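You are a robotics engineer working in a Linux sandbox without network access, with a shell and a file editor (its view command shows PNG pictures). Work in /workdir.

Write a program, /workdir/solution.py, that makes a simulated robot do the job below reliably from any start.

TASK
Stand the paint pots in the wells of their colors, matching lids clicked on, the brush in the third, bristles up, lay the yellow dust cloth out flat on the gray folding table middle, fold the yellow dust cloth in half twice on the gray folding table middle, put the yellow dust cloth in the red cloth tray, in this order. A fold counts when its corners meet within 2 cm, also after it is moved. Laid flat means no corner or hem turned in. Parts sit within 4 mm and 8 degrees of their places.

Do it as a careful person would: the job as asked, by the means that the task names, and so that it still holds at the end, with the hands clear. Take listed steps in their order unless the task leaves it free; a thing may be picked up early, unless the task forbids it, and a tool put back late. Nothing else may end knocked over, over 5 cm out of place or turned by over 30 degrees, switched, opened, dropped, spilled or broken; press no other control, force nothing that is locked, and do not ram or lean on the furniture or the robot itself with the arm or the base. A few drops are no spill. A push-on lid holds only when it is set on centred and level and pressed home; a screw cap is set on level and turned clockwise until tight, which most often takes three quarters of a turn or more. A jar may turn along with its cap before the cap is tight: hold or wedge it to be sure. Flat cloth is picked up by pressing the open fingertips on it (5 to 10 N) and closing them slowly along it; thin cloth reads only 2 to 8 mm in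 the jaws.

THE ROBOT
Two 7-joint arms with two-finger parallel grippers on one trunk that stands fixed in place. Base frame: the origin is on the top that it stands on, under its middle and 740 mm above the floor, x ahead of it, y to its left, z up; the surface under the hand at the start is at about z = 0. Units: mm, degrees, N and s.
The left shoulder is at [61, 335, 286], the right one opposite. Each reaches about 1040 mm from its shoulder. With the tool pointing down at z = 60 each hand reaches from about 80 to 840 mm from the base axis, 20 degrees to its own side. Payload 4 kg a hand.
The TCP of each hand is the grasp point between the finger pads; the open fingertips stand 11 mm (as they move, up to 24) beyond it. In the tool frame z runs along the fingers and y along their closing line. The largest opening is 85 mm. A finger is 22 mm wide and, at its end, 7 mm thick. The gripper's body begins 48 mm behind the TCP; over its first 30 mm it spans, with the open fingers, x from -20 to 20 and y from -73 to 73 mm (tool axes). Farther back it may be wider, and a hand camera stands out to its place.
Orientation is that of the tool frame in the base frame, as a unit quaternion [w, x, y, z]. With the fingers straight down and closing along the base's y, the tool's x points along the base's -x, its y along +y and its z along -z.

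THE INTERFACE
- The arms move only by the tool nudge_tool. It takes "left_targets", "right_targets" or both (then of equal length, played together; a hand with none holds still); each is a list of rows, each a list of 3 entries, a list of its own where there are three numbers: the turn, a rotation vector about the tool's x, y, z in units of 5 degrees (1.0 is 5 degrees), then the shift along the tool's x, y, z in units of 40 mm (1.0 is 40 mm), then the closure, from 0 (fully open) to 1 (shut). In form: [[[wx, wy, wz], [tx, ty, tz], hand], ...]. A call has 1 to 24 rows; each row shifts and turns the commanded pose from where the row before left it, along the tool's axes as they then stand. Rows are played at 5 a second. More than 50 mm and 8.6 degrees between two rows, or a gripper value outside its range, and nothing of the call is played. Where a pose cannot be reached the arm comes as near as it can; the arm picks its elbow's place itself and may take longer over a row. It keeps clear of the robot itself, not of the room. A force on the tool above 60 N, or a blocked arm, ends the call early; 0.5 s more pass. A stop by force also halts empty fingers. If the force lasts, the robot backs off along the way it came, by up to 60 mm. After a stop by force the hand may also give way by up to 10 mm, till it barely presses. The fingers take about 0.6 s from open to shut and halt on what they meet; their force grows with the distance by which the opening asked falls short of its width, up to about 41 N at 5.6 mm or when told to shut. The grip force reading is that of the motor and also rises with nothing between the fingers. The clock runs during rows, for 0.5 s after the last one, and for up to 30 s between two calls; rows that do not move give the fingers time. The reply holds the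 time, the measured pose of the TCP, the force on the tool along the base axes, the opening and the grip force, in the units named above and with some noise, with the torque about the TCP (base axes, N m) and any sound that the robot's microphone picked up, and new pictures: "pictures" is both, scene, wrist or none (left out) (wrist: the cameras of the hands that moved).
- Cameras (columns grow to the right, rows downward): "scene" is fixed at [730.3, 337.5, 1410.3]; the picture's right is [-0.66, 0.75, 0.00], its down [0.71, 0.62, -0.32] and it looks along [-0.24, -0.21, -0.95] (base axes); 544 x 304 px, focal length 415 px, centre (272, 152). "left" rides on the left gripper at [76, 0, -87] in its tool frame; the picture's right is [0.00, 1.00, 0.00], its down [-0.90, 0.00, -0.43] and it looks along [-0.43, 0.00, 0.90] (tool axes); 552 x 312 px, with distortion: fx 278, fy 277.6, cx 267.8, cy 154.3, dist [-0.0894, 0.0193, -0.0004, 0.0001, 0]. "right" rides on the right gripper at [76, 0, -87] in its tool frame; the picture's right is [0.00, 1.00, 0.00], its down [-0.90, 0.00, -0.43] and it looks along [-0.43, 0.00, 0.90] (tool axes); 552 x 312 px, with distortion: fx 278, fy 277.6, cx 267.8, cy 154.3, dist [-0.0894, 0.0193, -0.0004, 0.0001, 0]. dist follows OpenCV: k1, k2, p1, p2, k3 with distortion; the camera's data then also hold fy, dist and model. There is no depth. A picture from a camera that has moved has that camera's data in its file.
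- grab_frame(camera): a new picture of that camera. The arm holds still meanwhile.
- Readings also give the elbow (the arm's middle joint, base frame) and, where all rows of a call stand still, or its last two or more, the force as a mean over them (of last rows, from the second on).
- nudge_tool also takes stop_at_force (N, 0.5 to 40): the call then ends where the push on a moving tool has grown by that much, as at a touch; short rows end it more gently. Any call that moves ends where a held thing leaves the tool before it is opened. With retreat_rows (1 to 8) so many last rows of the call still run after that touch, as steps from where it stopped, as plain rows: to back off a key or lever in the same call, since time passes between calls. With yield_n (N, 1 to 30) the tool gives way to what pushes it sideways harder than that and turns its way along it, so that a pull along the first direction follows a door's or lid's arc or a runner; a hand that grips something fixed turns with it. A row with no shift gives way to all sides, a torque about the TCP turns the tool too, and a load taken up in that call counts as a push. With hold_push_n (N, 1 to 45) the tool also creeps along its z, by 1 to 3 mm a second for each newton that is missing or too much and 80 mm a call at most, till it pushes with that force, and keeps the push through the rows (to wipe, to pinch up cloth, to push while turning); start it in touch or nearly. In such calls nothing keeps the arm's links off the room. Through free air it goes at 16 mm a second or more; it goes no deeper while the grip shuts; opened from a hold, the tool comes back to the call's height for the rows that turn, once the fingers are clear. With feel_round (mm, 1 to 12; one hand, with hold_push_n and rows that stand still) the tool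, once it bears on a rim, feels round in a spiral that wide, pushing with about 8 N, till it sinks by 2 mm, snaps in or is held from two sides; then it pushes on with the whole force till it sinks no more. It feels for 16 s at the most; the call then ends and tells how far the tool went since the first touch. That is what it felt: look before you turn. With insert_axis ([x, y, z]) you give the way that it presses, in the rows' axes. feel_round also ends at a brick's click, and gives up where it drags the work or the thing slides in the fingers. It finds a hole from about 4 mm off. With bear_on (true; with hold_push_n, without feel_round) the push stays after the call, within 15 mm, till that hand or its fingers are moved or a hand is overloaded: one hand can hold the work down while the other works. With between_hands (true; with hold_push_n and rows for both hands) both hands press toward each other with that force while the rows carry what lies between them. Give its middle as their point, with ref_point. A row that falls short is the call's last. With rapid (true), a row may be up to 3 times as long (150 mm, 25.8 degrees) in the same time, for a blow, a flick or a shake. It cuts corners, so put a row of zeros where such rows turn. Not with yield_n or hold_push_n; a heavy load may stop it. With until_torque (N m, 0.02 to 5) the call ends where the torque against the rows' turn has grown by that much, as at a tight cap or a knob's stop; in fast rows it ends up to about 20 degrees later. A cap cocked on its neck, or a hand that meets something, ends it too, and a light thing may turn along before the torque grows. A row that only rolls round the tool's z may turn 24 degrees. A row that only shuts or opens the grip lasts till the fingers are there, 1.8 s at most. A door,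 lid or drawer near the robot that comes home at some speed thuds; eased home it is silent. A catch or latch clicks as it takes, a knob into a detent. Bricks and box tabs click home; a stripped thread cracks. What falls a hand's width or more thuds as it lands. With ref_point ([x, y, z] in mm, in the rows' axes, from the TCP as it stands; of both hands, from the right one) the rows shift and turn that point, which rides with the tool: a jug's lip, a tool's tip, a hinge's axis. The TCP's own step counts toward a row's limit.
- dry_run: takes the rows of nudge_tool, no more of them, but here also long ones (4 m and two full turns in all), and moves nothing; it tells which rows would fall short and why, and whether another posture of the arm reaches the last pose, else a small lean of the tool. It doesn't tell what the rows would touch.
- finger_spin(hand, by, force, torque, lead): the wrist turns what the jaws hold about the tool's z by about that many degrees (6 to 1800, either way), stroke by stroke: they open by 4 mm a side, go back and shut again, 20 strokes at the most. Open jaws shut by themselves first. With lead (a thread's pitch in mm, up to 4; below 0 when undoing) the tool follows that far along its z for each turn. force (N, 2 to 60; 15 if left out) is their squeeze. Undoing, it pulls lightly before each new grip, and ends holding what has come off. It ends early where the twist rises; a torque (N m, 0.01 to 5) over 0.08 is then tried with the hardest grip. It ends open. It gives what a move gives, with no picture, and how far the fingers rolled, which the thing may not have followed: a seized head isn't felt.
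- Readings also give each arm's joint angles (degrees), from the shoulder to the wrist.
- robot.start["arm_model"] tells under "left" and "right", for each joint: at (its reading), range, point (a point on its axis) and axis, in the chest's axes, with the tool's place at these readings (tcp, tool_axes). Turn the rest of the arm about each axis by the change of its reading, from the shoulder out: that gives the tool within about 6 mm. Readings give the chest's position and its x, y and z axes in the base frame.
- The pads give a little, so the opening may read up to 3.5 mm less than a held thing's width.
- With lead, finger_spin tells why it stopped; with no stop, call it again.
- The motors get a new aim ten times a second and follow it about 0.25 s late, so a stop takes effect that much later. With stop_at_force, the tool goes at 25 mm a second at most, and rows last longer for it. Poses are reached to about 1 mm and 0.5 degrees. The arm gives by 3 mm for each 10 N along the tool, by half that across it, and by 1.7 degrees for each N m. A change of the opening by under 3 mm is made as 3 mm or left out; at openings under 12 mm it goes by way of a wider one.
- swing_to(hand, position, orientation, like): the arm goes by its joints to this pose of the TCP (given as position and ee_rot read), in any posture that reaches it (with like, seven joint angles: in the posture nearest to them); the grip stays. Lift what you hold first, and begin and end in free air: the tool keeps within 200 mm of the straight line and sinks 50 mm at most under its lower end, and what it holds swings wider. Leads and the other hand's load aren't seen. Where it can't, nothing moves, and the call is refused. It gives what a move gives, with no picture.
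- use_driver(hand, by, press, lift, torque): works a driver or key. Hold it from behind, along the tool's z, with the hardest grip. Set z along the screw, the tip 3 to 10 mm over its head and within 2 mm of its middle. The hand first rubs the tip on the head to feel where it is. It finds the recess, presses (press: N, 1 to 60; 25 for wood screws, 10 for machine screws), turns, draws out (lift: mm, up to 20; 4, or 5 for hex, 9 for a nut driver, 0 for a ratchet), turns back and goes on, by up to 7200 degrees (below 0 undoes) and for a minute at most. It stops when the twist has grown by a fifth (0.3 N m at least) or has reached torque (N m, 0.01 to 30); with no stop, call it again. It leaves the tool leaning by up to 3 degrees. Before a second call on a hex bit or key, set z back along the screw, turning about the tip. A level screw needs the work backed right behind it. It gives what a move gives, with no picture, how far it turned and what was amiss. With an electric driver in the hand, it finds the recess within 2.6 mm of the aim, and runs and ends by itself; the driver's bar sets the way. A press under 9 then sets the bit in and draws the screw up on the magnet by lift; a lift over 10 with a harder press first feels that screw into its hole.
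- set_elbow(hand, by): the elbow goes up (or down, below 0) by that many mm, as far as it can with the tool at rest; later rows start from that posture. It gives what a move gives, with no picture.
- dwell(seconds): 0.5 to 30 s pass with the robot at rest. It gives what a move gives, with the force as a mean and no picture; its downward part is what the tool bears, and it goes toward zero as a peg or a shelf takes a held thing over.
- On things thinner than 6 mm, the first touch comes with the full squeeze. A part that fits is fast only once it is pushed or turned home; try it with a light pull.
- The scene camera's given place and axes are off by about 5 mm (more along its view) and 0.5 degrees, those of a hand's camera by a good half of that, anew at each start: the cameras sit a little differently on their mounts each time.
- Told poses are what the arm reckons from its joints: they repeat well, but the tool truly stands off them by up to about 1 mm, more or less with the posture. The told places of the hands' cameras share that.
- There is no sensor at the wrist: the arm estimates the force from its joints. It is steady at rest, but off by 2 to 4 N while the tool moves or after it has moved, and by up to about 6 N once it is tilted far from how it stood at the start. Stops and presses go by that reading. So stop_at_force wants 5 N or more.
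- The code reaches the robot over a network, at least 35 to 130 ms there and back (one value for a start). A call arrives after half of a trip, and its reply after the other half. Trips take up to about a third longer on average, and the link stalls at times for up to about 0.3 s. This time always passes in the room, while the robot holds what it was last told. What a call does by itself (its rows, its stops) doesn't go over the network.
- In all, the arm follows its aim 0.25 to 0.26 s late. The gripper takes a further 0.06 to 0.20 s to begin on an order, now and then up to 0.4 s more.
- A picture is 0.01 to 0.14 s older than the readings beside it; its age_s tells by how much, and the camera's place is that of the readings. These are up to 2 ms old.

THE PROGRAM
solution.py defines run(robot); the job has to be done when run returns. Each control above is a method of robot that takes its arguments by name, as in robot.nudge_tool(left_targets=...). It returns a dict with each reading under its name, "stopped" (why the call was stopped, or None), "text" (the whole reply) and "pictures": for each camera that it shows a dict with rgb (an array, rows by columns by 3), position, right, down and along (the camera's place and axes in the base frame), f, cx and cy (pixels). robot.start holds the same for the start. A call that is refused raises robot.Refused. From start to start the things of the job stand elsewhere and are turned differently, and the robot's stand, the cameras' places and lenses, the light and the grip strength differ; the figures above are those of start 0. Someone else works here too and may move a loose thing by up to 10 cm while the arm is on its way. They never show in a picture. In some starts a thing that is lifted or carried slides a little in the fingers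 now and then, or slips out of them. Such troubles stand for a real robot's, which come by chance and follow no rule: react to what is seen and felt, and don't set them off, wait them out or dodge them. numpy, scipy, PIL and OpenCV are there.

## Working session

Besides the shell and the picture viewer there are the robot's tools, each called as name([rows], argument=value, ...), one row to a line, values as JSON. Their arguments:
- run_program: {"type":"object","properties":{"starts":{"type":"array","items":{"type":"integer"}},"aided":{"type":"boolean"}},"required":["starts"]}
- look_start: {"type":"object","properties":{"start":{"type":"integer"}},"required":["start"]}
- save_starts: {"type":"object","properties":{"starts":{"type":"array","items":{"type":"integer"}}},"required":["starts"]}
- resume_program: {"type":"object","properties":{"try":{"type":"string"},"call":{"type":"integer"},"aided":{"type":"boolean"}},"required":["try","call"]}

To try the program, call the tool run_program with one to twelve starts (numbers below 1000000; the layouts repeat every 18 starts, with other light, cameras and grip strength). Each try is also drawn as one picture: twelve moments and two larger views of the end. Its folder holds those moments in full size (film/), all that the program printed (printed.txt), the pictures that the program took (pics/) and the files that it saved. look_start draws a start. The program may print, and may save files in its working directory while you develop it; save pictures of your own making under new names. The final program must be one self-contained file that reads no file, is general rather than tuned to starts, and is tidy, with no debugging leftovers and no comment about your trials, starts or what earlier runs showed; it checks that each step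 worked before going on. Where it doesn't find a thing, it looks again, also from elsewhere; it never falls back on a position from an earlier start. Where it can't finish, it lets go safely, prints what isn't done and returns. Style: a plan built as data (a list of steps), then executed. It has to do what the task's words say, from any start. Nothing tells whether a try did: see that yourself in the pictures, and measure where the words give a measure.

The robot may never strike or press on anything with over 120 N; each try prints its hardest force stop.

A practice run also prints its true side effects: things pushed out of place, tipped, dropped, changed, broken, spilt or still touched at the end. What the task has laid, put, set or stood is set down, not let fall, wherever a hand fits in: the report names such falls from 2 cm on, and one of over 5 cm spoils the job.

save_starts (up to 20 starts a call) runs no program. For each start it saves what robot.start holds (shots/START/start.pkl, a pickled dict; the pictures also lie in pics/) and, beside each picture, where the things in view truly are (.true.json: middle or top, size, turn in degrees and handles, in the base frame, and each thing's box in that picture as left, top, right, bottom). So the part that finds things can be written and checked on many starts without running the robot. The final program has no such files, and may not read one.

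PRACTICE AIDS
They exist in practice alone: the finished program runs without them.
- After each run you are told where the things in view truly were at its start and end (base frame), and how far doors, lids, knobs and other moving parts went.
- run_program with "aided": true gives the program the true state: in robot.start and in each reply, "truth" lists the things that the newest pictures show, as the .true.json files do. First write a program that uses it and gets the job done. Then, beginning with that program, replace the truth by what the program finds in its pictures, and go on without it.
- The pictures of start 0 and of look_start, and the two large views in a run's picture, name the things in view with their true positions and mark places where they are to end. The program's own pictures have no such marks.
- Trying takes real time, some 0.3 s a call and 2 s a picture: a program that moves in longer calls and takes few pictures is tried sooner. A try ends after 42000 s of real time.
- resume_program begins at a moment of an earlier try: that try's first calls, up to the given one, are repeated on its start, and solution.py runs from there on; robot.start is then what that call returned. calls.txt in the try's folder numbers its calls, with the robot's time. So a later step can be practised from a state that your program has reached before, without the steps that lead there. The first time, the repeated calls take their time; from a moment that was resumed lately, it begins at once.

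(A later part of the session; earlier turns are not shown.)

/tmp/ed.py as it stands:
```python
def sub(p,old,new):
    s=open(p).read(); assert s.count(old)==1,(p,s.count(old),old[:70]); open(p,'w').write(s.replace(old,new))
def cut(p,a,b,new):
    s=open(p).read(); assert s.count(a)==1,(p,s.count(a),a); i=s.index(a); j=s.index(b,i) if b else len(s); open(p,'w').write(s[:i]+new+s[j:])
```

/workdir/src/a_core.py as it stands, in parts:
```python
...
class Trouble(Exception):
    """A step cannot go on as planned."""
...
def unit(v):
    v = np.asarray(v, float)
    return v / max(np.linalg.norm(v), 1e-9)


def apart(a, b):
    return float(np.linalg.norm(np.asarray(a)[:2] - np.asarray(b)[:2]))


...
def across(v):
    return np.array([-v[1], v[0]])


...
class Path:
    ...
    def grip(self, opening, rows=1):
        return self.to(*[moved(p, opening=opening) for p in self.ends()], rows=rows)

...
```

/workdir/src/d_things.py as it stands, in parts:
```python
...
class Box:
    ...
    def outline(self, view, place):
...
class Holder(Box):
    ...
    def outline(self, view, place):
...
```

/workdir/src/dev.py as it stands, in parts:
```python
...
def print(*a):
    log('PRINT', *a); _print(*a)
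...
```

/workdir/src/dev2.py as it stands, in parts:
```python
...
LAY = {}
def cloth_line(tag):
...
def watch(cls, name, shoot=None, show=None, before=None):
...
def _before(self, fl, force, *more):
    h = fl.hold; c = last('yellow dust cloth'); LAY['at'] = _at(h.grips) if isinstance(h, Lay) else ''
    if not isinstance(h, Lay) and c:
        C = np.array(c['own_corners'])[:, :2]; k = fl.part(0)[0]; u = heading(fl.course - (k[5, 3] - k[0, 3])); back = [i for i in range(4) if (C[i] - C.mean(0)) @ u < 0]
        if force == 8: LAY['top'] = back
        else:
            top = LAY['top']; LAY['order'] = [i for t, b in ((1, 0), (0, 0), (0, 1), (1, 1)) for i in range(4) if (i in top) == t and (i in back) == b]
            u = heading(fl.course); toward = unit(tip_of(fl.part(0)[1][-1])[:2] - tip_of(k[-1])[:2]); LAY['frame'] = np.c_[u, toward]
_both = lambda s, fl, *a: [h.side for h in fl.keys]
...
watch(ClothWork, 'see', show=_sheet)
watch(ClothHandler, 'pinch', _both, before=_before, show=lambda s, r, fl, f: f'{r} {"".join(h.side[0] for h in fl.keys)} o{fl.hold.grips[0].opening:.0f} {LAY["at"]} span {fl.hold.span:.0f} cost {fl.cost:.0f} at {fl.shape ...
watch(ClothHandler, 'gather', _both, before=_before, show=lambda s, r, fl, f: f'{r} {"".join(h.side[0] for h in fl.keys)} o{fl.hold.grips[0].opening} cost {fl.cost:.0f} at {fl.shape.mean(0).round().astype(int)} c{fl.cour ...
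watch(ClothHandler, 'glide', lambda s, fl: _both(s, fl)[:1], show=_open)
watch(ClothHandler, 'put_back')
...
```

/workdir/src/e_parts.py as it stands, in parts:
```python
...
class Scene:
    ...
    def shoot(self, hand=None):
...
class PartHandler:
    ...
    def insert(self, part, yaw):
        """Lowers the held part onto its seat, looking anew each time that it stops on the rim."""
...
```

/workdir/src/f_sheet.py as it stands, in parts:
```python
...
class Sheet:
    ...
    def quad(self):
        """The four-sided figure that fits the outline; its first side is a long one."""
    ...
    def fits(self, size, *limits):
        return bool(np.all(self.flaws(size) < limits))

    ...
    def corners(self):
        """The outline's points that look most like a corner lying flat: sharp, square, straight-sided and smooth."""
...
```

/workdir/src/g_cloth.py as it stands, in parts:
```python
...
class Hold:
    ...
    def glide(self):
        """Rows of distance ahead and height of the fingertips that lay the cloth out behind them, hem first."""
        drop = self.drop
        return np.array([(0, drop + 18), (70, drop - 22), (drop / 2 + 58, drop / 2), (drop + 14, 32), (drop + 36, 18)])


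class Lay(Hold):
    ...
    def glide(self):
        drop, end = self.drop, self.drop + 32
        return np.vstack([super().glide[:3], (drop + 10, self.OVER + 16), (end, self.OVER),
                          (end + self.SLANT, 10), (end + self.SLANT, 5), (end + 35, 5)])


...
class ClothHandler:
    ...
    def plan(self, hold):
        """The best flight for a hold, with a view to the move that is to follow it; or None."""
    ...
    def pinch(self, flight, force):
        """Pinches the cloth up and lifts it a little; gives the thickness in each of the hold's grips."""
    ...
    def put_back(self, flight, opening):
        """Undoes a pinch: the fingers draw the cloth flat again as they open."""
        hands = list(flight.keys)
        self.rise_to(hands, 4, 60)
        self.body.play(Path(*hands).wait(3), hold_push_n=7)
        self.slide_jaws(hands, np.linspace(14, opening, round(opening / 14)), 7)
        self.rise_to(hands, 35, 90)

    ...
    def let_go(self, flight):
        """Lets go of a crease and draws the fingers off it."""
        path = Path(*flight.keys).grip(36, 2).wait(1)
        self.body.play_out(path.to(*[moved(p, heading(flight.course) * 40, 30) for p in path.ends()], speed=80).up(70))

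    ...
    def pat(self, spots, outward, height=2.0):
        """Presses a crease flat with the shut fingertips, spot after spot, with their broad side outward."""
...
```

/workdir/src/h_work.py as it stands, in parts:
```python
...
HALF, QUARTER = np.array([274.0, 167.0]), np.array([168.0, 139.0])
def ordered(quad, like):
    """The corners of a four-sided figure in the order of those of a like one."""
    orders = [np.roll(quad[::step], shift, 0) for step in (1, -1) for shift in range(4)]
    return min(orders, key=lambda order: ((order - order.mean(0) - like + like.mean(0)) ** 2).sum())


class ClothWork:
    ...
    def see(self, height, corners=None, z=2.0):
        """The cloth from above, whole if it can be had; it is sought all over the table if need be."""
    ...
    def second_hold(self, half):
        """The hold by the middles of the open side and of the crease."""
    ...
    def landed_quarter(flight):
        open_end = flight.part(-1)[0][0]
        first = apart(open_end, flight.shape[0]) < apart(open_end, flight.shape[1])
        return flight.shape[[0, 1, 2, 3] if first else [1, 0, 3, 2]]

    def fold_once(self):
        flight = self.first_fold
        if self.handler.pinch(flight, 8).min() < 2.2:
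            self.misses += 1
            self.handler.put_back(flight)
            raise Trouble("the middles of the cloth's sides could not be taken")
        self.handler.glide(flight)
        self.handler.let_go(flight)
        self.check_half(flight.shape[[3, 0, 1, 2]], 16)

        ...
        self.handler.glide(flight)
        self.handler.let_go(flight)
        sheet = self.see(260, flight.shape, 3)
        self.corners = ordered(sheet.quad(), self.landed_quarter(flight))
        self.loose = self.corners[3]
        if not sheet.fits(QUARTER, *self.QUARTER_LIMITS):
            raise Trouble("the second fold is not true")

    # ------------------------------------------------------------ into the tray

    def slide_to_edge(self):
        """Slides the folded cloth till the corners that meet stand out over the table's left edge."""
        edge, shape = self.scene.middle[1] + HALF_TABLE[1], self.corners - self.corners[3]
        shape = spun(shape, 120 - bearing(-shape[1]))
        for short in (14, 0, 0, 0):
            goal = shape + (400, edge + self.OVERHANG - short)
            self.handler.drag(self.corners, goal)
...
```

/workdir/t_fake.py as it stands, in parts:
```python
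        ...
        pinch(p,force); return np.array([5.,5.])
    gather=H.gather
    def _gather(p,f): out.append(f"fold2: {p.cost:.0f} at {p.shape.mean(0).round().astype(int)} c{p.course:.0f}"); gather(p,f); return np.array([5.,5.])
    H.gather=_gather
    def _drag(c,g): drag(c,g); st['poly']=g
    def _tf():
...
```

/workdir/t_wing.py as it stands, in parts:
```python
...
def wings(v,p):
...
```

```bash
cd /workdir; cat src/c_sight.py
```

```text
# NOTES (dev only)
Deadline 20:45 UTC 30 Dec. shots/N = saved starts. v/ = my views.


# ---------------------------------------------------------------- pictures
# A colour is three logarithms, taken against the table's own gray: brightness, red over green, blue over green.

PALETTE = {name: (np.array(mean), np.array(spread)) for name, (mean, spread) in {
    "table": ((-0.05, 0.0, 0.0), (0.4, 0.04, 0.04)),
    "white": ((0.2, 0.02, -0.02), (0.4, 0.06, 0.06)),
    "green": ((-0.35, -0.26, -0.22), (0.5, 0.09, 0.1)),
    "cream": ((0.25, 0.08, -0.15), (0.4, 0.05, 0.06)),
    "wood": ((-0.68, 0.31, -0.21), (0.35, 0.1, 0.09)),
    "handle": ((-0.15, 0.26, -0.48), (0.4, 0.09, 0.15)),
    "bristles": ((-0.85, 0.18, -0.18), (0.4, 0.07, 0.08)),
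    "red": ((-0.6, 0.98, -0.25), (0.6, 0.28, 0.2)),
    "yellow": ((-0.4, 0.24, -1.3), (1.0, 0.12, 0.38))}.items()}


def likeness(colours, name):
    mean, spread = PALETTE[name]
    return np.exp(-0.25 * ((((colours - mean) / spread) ** 2).sum(-1)) ** 1.5 / 2)


def sample(image, pixels):
    """The picture's values at these columns and rows."""
    count = pixels.size // 2
    table = np.resize(np.float32(pixels), (count // 256 + 1, 256, 2))
    values = cv2.remap(image, table, None, cv2.INTER_LINEAR, borderMode=cv2.BORDER_CONSTANT)
    return values.reshape((-1,) + image.shape[2:])[:count].reshape(pixels.shape[:-1] + image.shape[2:])


class View:
    """A picture of a hand's camera. The mount is how the camera is truly turned (degrees) and shifted."""

    def __init__(self, picture, opening, mount, gray):
        self.told_place = np.array(picture["position"], float)
        self.told_axes = Rotation.from_matrix(np.array([picture[axis] for axis in ("right", "down", "along")]).T).as_matrix()
        self.focal = np.array([picture["f"], picture.get("fy", picture["f"])])
        self.centre = np.array([picture["cx"], picture["cy"]])
        self.dist = np.array(picture.get("dist", np.zeros(5)), float)
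        self.rgb = cv2.GaussianBlur(picture["rgb"].astype(np.float32), (0, 0), 0.7)
        self.mount(mount)
        self.balance(gray)
        self.clear = self.past_fingers(opening)

    def mount(self, mount):
        self.axes = self.told_axes @ Rotation.from_rotvec(mount[:3], degrees=True).as_matrix()
        self.place = self.told_place + self.told_axes @ mount[3:]

    def balance(self, gray):
        self.light = self.rgb / np.float32(gray)
        logs = np.log(self.light + 0.02)
        self.colours = np.dstack([logs[..., 1], logs[..., 0] - logs[..., 1], logs[..., 2] - logs[..., 1]])

    def past_fingers(self, opening):
        """1 where neither the picture's border nor the camera's own hand is in the way."""
        clear = np.zeros(self.rgb.shape[:2], np.uint8)
        clear[2:-2, 2:-2] = 1
        tip, half = tip_reach(opening), opening / 2
        c, s = heading(CAMERA_TILT)
        boxes = (((14, half - 2.5, half + 11, tip + 3), (14, half - 2.5, half + 11, tip - 40)),
                 ((15, half + 4, half + 17, tip - 9), (17, half + 2, half + 22, tip - 42)),
                 ((19, half + 1, half + 23, tip - 42), (23, 0, half / 2 + 50, -70)))
        for side, box in itertools.product((-1, 1), boxes):
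            points = np.array([(sign * x, side * y, z) for x, *ys, z in box for y in ys for sign in (-1, 1)])
            local = (points - CAMERA_PLACE) @ np.array([[0, 1, 0], [-c, 0, -s], [-s, 0, c]]).T
            cv2.fillConvexPoly(clear, cv2.convexHull(self.lens(local, 3.0).round().astype(np.int32)), 0)
        return clear.astype(np.float32)

    def lens(self, local, widest=1.7):
        k1, k2, p1, p2, k3 = self.dist
        flat = local[..., :2] / np.maximum(local[..., 2:], 1.0)
        x, y = flat[..., 0], flat[..., 1]
        r2 = np.minimum(x * x + y * y, widest)
        gain = 1 + r2 * (k1 + r2 * (k2 + r2 * k3))
        bent = np.stack([x * gain + 2 * p1 * x * y + p2 * (r2 + 2 * x * x),
                         y * gain + 2 * p2 * x * y + p1 * (r2 + 2 * y * y)], -1)
        return np.clip(bent * self.focal + self.centre, -3000, 3000)

    def pixels(self, points):
        return self.lens((points - self.place) @ self.axes)

    def at(self, points):
        """The colours at these places, and whether they are in sight."""
        pixels = self.pixels(points)
        return sample(self.colours, pixels), sample(self.clear, pixels) > 0.99

    def plan(self, z, centre, reach, step):
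        """The picture laid onto a level plane: the grid's places, their colours, and whether they are in sight."""
        line = np.arange(-reach, reach + step / 2, step)
        grid = np.stack(np.meshgrid(centre[0] + line, centre[1] + line, [z], indexing="ij"), -1)[:, :, 0]
        return grid[..., :2], *self.at(grid)

    def edges(self, points, inward, names, reach):
        """Looks for edges across an outline. Gives each point's pixel, the way across, and the edge strengths along it.

        An edge counts as far as the colour that is named lies on its inward side."""
        pixels = self.pixels(points)
        normals = self.pixels(points + inward[:, 0]) - pixels
        tangents = self.pixels(points + inward[:, 1]) - pixels
        tangents /= np.maximum(np.linalg.norm(tangents, axis=1, keepdims=True), 1e-9)
        square = tangents[:, ::-1] * [-1, 1]
        normals = square * np.sign((square * normals).sum(1, keepdims=True))
        line = pixels[:, None] + normals[:, None] * np.arange(-reach - 1, reach + 3.1, 0.5)[:, None]
        light = sum(sample(self.light, line + tangents[:, None] * aside) for aside in (-1.5, 0, 1.5)) / 3
        step = light[:, 4:-4] - light[:, :-8]
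        shade = step.mean(-1, keepdims=True)
        strength = np.sqrt(shade[..., 0] ** 2 + 4 * ((step - shade) ** 2).sum(-1))
        inside, clear = sample(self.colours, line[:, 7:-1]), sample(self.clear, line)
        for name in set(names) - {None}:
            named = np.array([other == name for other in names])
            strength[named] *= ndimage.maximum_filter1d(likeness(inside[named], name), 7, axis=1) ** 0.5
            if name == "white":
                strength[named] *= shade[named, :, 0] > 0
        return pixels, normals, strength * (clear[:, :-8] * clear[:, 8:] > 0.99)


class Outline:
    """Points on a thing's edges, each with a step inward and a step along the edge, and the colour inside."""

    def __init__(self):
        self.points, self.steps, self.names = np.zeros((0, 3)), np.zeros((0, 2, 3)), []

    def add(self, points, inward, along, name):
        points = np.reshape(points, (-1, 3))
        steps = np.stack([np.broadcast_to(step, points.shape) for step in (inward, along)], 1)
        self.points, self.steps = np.vstack([self.points, points]), np.vstack([self.steps, steps])
        self.names += [name] * len(points)
        return self

    def arc(self, centre, radius, name, side, degrees=(0, 360), count=40):
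        """The named colour lies outside (side is 1), inside (-1), above (2) or below (-2)."""
        angles = np.radians(degrees[0] + (np.arange(count) + 0.5) / count * (degrees[1] - degrees[0]))
        out = np.c_[np.cos(angles), np.sin(angles), 0 * angles]
        return self.add(centre + out * radius, out * side if abs(side) == 1 else (0, 0, side / 2),
                        np.cross((0, 0, 1), out), name)

    def line(self, a, b, inward, name, count):
        return self.add(np.linspace(a, b, count + 2)[1:-1], inward, unit(np.subtract(b, a)), name)

    def placed(self, place):
        """The points and steps for a place: x, y, z, and a turn as a rotation vector in degrees."""
        turn = Rotation.from_rotvec(place[3:], degrees=True).as_matrix().T
        return self.points @ turn + place[:3], self.steps @ turn


def find_edges(view, outline, place, reach):
    """The nearest good edge for each point of the outline: its pixel, the way across it, and its weight."""
    pixels, normals, strength = view.edges(*outline.placed(place), outline.names, reach)
    offsets = np.linspace(-reach, reach, strength.shape[1])
    best = np.argmax(np.minimum(strength, 0.3 + strength / 8) * np.exp(-(offsets / reach) ** 2), 1)
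    rows, inner = np.arange(len(best)), np.clip(best, 2, len(offsets) - 3)
    inner = np.clip(inner + np.argmax([strength[rows, inner + k] for k in (-1, 0, 1)], 0) - 1, 1, len(offsets) - 2)
    before, peak, after = (strength[rows, inner + k] for k in (-1, 0, 1))
    shift = np.clip((after - before) / np.maximum(2 * (2 * peak - before - after), 1e-6), -1, 1)
    weight = np.clip((peak - 0.04) / 0.1, 0, 1) * (peak >= np.maximum(before, after))
    return pixels + normals * (offsets[inner] + shift / 2)[:, None], normals, weight


def fit_outline(view, outline, place, moves, reaches=(6, 3, 2)):
    """Moves an outline onto the picture's edges. Each row of moves is a likely change of its place.

    Gives the new place and the share of the points in sight that found an edge."""
    amounts = np.zeros(len(moves))
    for reach in reaches:
        found, normals, weight = find_edges(view, outline, place + amounts @ moves, reach)

        def misses(trial):
            return ((view.pixels(outline.placed(place + trial @ moves)[0]) - found) * normals).sum(1)

        for _ in range(3):
            miss = misses(amounts)
            slopes = np.array([(misses(amounts + step) - miss) / 0.01 for step in np.eye(len(moves)) * 0.01])
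            pull = slopes * weight / (1 + (miss / (reach / 4)) ** 2)
            amounts = amounts - np.linalg.solve(pull @ slopes.T + np.eye(len(moves)), pull @ miss + amounts)
    best = place + amounts @ moves
    seen = view.at(outline.placed(best)[0])[1]
    return best, float((weight * (abs(misses(amounts)) < 1.0)).sum() / max(seen.sum(), len(seen) / 3))


def search_outline(view, outline, places, reach=1.5):
    """These places, with those first at which the outline meets the most edges."""
    return sorted(places, key=lambda place: -np.minimum(
        view.edges(*outline.placed(place), outline.names, reach)[2].max(1), 0.25).sum())
```

```bash
cd /workdir; cat > /tmp/e1.py <<'EOF'
import sys; sys.path.insert(0,'/tmp')
from ed import *
p='src/h_work.py'
cut(p,'    def fold_once(self):','    # ------------------------------------------------------------ into the tray','''    def wings(self, flight):
        """What each hand's camera sees of the pinched cloth: for either side, how far it reaches mostly, and at the most."""
        return np.array([wings(self.scene.shoot(hand), hand) for hand in flight.keys])

    def fold_once(self):
        flight = self.first_fold
        held, reaches = self.handler.pinch(flight, 9), self.wings(flight)[:, :, 1]
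        if held.min() < 1.9 or np.any(abs(reaches[:, 0] - reaches[:, 1]) > 16):
            self.misses += 1
            self.handler.put_back(flight, 80)
            raise Trouble("the middles of the cloth's sides could not be taken")
        self.handler.glide(flight)
        self.handler.let_go(flight)
        self.check_half(flight.shape[[3, 0, 1, 2]], 16)

    def check_half(self, corners, limit):
        """Looks at the cloth that is folded once: a layer that stands out makes it too long, or spoils its outline."""
        sheet = self.see(360, corners)
        self.corners = corners = ordered(sheet.quad(), corners)
        self.loose = corners[[0, 3]].mean(0), unit(corners[1] + corners[2] - corners[0] - corners[3])
        skew = abs(apart(*corners[:2]) - apart(*corners[2:]))
        if skew > limit - 1.5 or apart(corners[0], corners[3]) > HALF[0] + limit or not sheet.fits(HALF, limit + 4, 12, limit):
            raise Trouble("the first fold is not true")

    def press_crease(self):
        a, b = self.corners[1:3]
        line, outward = unit(b - a), unit(a + b - self.corners[0] - self.corners[3])
        self.handler.pat(np.linspace(a + line * 13, b - line * 13, 10) - outward * 7, outward)
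        self.creased = True
        self.check_half(self.corners, 8)

    def take_both_layers(self):
        """Pinches the cloth that is folded once. Both layers are held if neither stays behind on the table."""
        for _ in range(3):
            flight = self.handler.plan(self.second_hold(self.corners))
            if not flight:
                break
            held, reaches = self.handler.pinch(flight, 18), self.wings(flight)
            mostly, most = reaches[:, :, 0], reaches[:, :, 1]
            if held.min() > 2.8 and held.max() < 9.5 and not (
                    np.any(abs(mostly - 115) > 8) or np.any(abs(np.diff(mostly)) > 6.5) or np.any(most - mostly > 4)):
                return flight
            self.handler.put_back(flight, 80)
            a, b = (grip.xy for grip in flight.grips.values())
            self.handler.pat(np.linspace(a, b, 6), across(unit(b - a)))
            self.check_half(self.corners, 10)
        raise Trouble("both layers of the cloth could not be taken")

    def fold_again(self):
        flight = self.take_both_layers()
        self.handler.glide(flight)
        self.handler.let_go(flight)
        sheet = self.see(260, flight.shape, 3)
        self.corners = corners = ordered(sheet.quad(), self.landed_quarter(flight))
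        self.loose = corners[0] + unit(corners[3] - corners[0]) * 45, unit(corners[1] - corners[0])
        if not sheet.fits(QUARTER, *self.QUARTER_LIMITS):
            raise Trouble("the second fold is not true")

''')
p='src/dev2.py'
sub(p,"        if force == 8: LAY['top'] = back","        if force < 12: LAY['top'] = back")
cut(p,"watch(ClothHandler, 'pinch'","watch(ClothHandler, 'glide'","""watch(ClothHandler, 'pinch', lambda s, fl, f: _both(s, fl) if isinstance(fl.hold, Lay) else (), before=_before, show=lambda s, r, fl, f: f'{"" if isinstance(fl.hold, Lay) else "F1 " if f < 12 else "F2 "}{r} {"".join(h.side[0] for h in fl.keys)} o{fl.hold.grips[0].opening:.0f} {LAY["at"]} span {fl.hold.span:.0f} cost {fl.cost:.0f} at {fl.shape.mean(0).round().astype(int)} c{fl.course:.0f}')
watch(ClothWork, 'wings', show=lambda s, r, fl: str(r.round().tolist()).replace('.0', '').replace(' ', '') + cloth_line(' |'))
""")
EOF
python3 /tmp/e1.py; grep -n "def shoot" -A14 src/*.py; cat t_wing.py; cat ev2.sh; cat /tmp/t_dev.py; cat fake.py
```

```text
src/e_parts.py:28:    def shoot(self, hand=None):
src/e_parts.py-29-        hand = hand or self.hand
src/e_parts.py-30-        picture = self.body.robot.grab_frame(camera=hand.side)["pictures"][hand.side]
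src/e_parts.py-31-        view = View(picture, hand.opening, self.mount * (hand is self.hand), np.ones(3) if self.gray is None else self.gray)
src/e_parts.py-32-        if self.gray is None:
src/e_parts.py-33-            colours = view.plan(0, view.place, 150, 5)[1].reshape(-1, 3)
src/e_parts.py-34-            shade, red, blue = np.median(colours, 0)
src/e_parts.py-35-            self.gray = np.exp(shade + np.array([red, 0, blue]))
src/e_parts.py-36-            view.balance(self.gray)
src/e_parts.py-37-        return view
src/e_parts.py-38-
src/e_parts.py-39-    def look(self, xy, height, yaw=None, tilt=CAMERA_TILT, ahead=0.0):
src/e_parts.py-40-        """A picture from above with this place so far ahead of its middle, taken in an easy pose near the one asked for."""
src/e_parts.py-41-        hand = self.hand
src/e_parts.py-42-        yaw = hand.outward(xy) / 2 if yaw is None else yaw
import sys,re,os
from lib import *
def wings(v,p):
    tip,ax=tip_of(p)[:2],axes_of(p); u=unit(ax[:2,1]); w=across(u)
    grid,col,ok=v.plan(3,tip,190,1.0); red,blue=col[...,1],col[...,2]
    yel=opened((blue<-0.52)&(red<0.6)&(red<-0.45*blue)&ok,2)
    P=grid[yel]-tip; a,b=P@u,P@w; out=[]
    for s in (1,-1):
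        m=(s*a>40)&(abs(b)<45)
        if m.sum()<200: out.append((0,0)); continue
        rows=[(s*a[m][(b[m]>=k)&(b[m]<k+3)]) for k in range(-45,45,3)]
        e=np.array([r.max() for r in rows if len(r)>60])
        out.append((round(np.median(e)),round(np.percentile(e,92))) if len(e) else (0,0))
    return out
for run in sys.argv[1:]:
  for s in starts_of(run):
    L=open(f'runs/{run}_start{s}/log.txt').read().split('\n')
    try: S=load(run,s)
    except Exception: continue
    for i,l in enumerate(L):
        m=re.match(r'EV \d+ (gather|pinch) \[(.*?)\] (\w\w) (.*?) (cost|span).*\| n(\d+)',l)
        if m and ((m[1]=='gather' or 'o85' in l) if not os.environ.get('F1') else m[1]=='pinch' and re.search(r' o(46|54) ',l)):
            n=int(m[6]); nxt=[x for x in L[i+1:] if x.startswith('EV')][0]; sp=re.search(r'SPREAD (\d+)',nxt)
            r=[wings(View(S[k]['pic'],S[k]['opening'][S[k]['camera']],S[k]['mount'] if S[k]['camera']=='left' else np.zeros(6),S[k]['gray']),S[k]['poses'][S[k]['camera']]) for k in (n-1,n)]
            print(run,s,n,m[2],m[3],m[4][:20],'open',r[0],'crease',r[1],'|',nxt.split()[-2:],'spread',sp and sp[1])
#!/bin/bash
run=$1; shift
./ev.sh $run "$@" | grep -vE "^[0-9]+ (glide|pat|put_back) *(\[[0-9., ]*\] \| .* 03:[0-9]{3}.*)?$" | sed -E 's/ open [0-9.]+ top/ t/; s/ cost / $/; s/ span / s/; s/ worst / w/' | awk '/ pinch /{sub(/ \|.*/,"")} {print}'
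import sys,os
sys.path.insert(0,'/workdir')
src=open('/workdir/t_fake.py').read().replace("src=open('solution.py').read()","src=open('solution.py').read()").replace("b=Body(r);","os.chdir('/tmp/fk'); b=Body(M['spied'](r));").replace("sc.shoot=V","sc.shoot=lambda:(b.robot.grab_frame('left'),V())[1]")
os.makedirs('/tmp/fk',exist_ok=True)
exec(src)
"""A kinematic stand-in for the robot, to check plans offline."""
import pickle,numpy as np
from scipy.spatial.transform import Rotation
class Fake:
    class Refused(Exception): pass
    def __init__(s,n,M,truth=None):
        import glob,json
        s.start=pickle.load(open(f'/workdir/shots/{n%18}/start.pkl','rb')); s.M=M
        T={}
        for f in glob.glob(f'/workdir/shots/{n%18}/**/*.true.json',recursive=True):
            d=json.load(open(f)); d=d if isinstance(d,list) else d.get('things',d)
            for t in d: T[t['name']]=t
        s.T=T; s.start['truth']=list(T.values()); s.r=dict(s.start); s.r['text']=''; s.r['stopped']=None; s.r['clock']=0.
        s.h={k:M['Hand'](k,s.start) for k in('left','right')}
        s.st={k:[h.pose[:3].copy(),M['axes_of'](h.pose),h.joints.copy(),85.] for k,h in s.h.items()}
    def out(s):
        for k,(p,R,q,w) in s.st.items():
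            t,A,_,_=s.h[k].model.forward(q[None]); x,y,z,ww=Rotation.from_matrix(A[0]).as_quat()
            s.r.update({k+'_position':t[0],k+'_ee_rot':[ww,x,y,z],k+'_joint angles':np.degrees(q),k+'_gripper_width':max(w,3.)})
        return dict(s.r)
    def nudge_tool(s,left_targets=None,right_targets=None,**o):
        for k,rows in(('left',left_targets),('right',right_targets)):
            if rows is None: continue
            assert 1<=len(rows)<=24
            p,R,q,w=s.st[k]
            for a,t,c in rows:
                assert np.linalg.norm(a)*5<=8.6 and np.linalg.norm(t)*40<=50,(a,t)
                p=p+R@np.array(t)*40; R=R@Rotation.from_rotvec(np.array(a)*5,degrees=True).as_matrix(); w=85*(1-c)
                q=s.h[k].model.follow(q[None],s.M['pose_of'](p,R,0,w)[None],12)[0][0]
            s.st[k]=[p,R,q,w]
        s.r['clock']+=len(left_targets or right_targets)*.2+.6
        return s.out()
    def _up(s,k):
        p,R,q,w=s.st[k]; s.h[k].read(s.out()); s.st[k][2]=s.h[k].model.upright(s.h[k].pose[None])[0]
    def set_elbow(s,hand,by): s._up(hand); s.r['clock']+=2; return s.out()
    def swing_to(s,hand,position,orientation,like):
        w,x,y,z=orientation; s.st[hand][:3]=np.array(position),Rotation.from_quat([x,y,z,w]).as_matrix(),np.radians(like); s.r['clock']+=6; return s.out()
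    def grab_frame(s,camera): return dict(pictures=s.start['pictures'],truth=list(s.T.values()),text='')
```

```bash
cd /workdir; cat > /tmp/e2.py <<'EOF'
import sys; sys.path.insert(0,'/tmp')
from ed import *
p='t_fake.py'
cut(p,"    gather=H.gather","    def _drag","    W.wings=lambda fl: np.full((2,2,2),115.)\n")
EOF
python3 /tmp/e2.py; cat /tmp/hook.py; ./build.sh /tmp/hook.py; (python3 t_fake.py 0 3 4 & python3 t_fake.py 5 6 7; wait)
cat > src/x13.py <<'EOF'
LIST = [54, 57, 58, 77, 78, 61, 62, 65, 67, 69, 70, 81]
CAP = 760
def vary(V):
    pass
EOF
python3 -c "print([s%18 for s in [54, 57, 58, 77, 78, 61, 62, 65, 67, 69, 70, 81]])"
./build.sh src/dev.py src/x13.py src/dev2.py; python3 /tmp/t_dev.py 3; grep EV /tmp/fk/log.txt | tail -20
```

```text
def log(*a): pass
0  [200 100] 233 s | 2c s243 2@25 3@34: 5 at [230 100] c-60 o0.02 9s | fold: 4 at [220  70] c-15 o0.00 5s | fold: 2 at [240 130] c-105 o0.00 3s | tray:1
5  [250  50] 285 s | 2c s191 2@36 3@32: 7 at [270  50] c-60 o0.01 4s | 2c s243: 1 at [270  50] c105 o0.00 6s | fold: 1 at [270  20] c-30 o0.00 5s | fold: 1 at [250  50] c-75 o0.00 3s | tray:0
6  [200 150] 242 s | 2c s243 2@32 3@31: 5 at [230 120] c-45 o0.05 7s | fold: 4 at [280 150] c-15 o0.00 5s | fold: 3 at [260 150] c-120 o0.00 2s | tray:0
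3  [250  50] 321 s | 2c s161 2@35 3@62: 7 at [230  80] c-45 o0.03 5s | 2c s243: 10 at [270  50] c60 o0.01 4s | 2c s243: 5 at [270  50] c75 o0.00 7s | fold: 3 at [250  50] c-30 o0.00 4s | fold: 1 at [250  50] c-75 o0.00 2s | tray:0
4  [200 150] 291 s | 2c s191 2@34 3@72: 9 at [250 120] c-45 o0.06 6s | 2c s243: 9 at [210 120] c120 o0.03 4s | fold: 5 at [280 150] c-15 o0.00 5s | fold: 3 at [260 150] c-120 o0.00 3s | tray:2
7  [200 150] 282 s | 2c s173 2@6 3@35: 8 at [270 120] c-90 o0.01 22s | 2c s243: 5 at [230 120] c-45 o0.05 7s | fold: 4 at [260  90] c0 o0.00 6s | fold: 2 at [220 120] c-60 o0.00 2s | tray:0
[0, 3, 4, 5, 6, 7, 8, 11, 13, 15, 16, 9]
3  [250  50] 321 s | 2c s161 2@35 3@62: 7 at [230  80] c-45 o0.03 5s | 2c s243: 10 at [270  50] c60 o0.01 5s | 2c s243: 5 at [270  50] c75 o0.00 7s | fold: 3 at [250  50] c-30 o0.00 4s | fold: 1 at [250  50] c-75 o0.00 2s | tray:0
EV 165 see [332,271,332,271] worst 1 | n13 open 0.32 top 71 z [1,1,2,36] 03:138 12:152 01:134 23:201 02:177 13:249
EV 175 pinch F1 [3. 3.] rl o54  span 241 cost 3 at [250  50] c-30 
EV 183 glide [3.0, 3.0] | n14 open 0.32 top 71 z [1,1,2,36] 03:138 12:152 01:134 23:201 02:177 13:249
EV 192 see [272,166,272,166] worst 1 | n15 open 0.32 top 71 z [1,1,2,36] 03:138 12:152 01:134 23:201 02:177 13:249
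EV 227 pat  
EV 232 see [272,166,272,166] worst 1 | n16 open 0.32 top 71 z [1,1,2,36] 03:138 12:152 01:134 23:201 02:177 13:249
EV 243 pinch F2 [3. 3.] lr o54  span 134 cost 1 at [250  50] c-75 
EV 250 glide [3.0, 3.0] | n17 open 0.32 top 71 z [1,1,2,36] 03:138 12:152 01:134 23:201 02:177 13:249
EV 261 see [167,136,167,136] worst 1 | n18 open 0.32 top 71 z [1,1,2,36] 03:138 12:152 01:134 23:201 02:177 13:249
EV 279 drag  
EV 282 see [167,136,167,136] worst 1 | n20 open 0.32 top 71 z [1,1,2,36] 03:138 12:152 01:134 23:201 02:177 13:249
EV 290 drag  
EV 292 see [167,136,167,136] worst 1 | n21 open 0.32 top 71 z [1,1,2,36] 03:138 12:152 01:134 23:201 02:177 13:249
EV stow [70.0]  | n22 open 0.32 top 71 z [1,1,2,36] 03:138 12:152 01:134 23:201 02:177 13:249
EV stow [3.0]  | n23 open 0.32 top 71 z [1,1,2,36] 03:138 12:152 01:134 23:201 02:177 13:249
EV stow [3.0]  | n24 open 0.32 top 71 z [1,1,2,36] 03:138 12:152 01:134 23:201 02:177 13:249
EV stow [3.0]  | n25 open 0.32 top 71 z [1,1,2,36] 03:138 12:152 01:134 23:201 02:177 13:249
EV stow [32.0]  | n26 open 0.32 top 71 z [1,1,2,36] 03:138 12:152 01:134 23:201 02:177 13:249
EV stow [32.0]  | n27 open 0.32 top 71 z [1,1,2,36] 03:138 12:152 01:134 23:201 02:177 13:249
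EV 321 see [168,139,168,139] worst 1 | n28 open 0.32 top 71 z [1,1,2,36] 03:138 12:152 01:134 23:201 02:177 13:249
```

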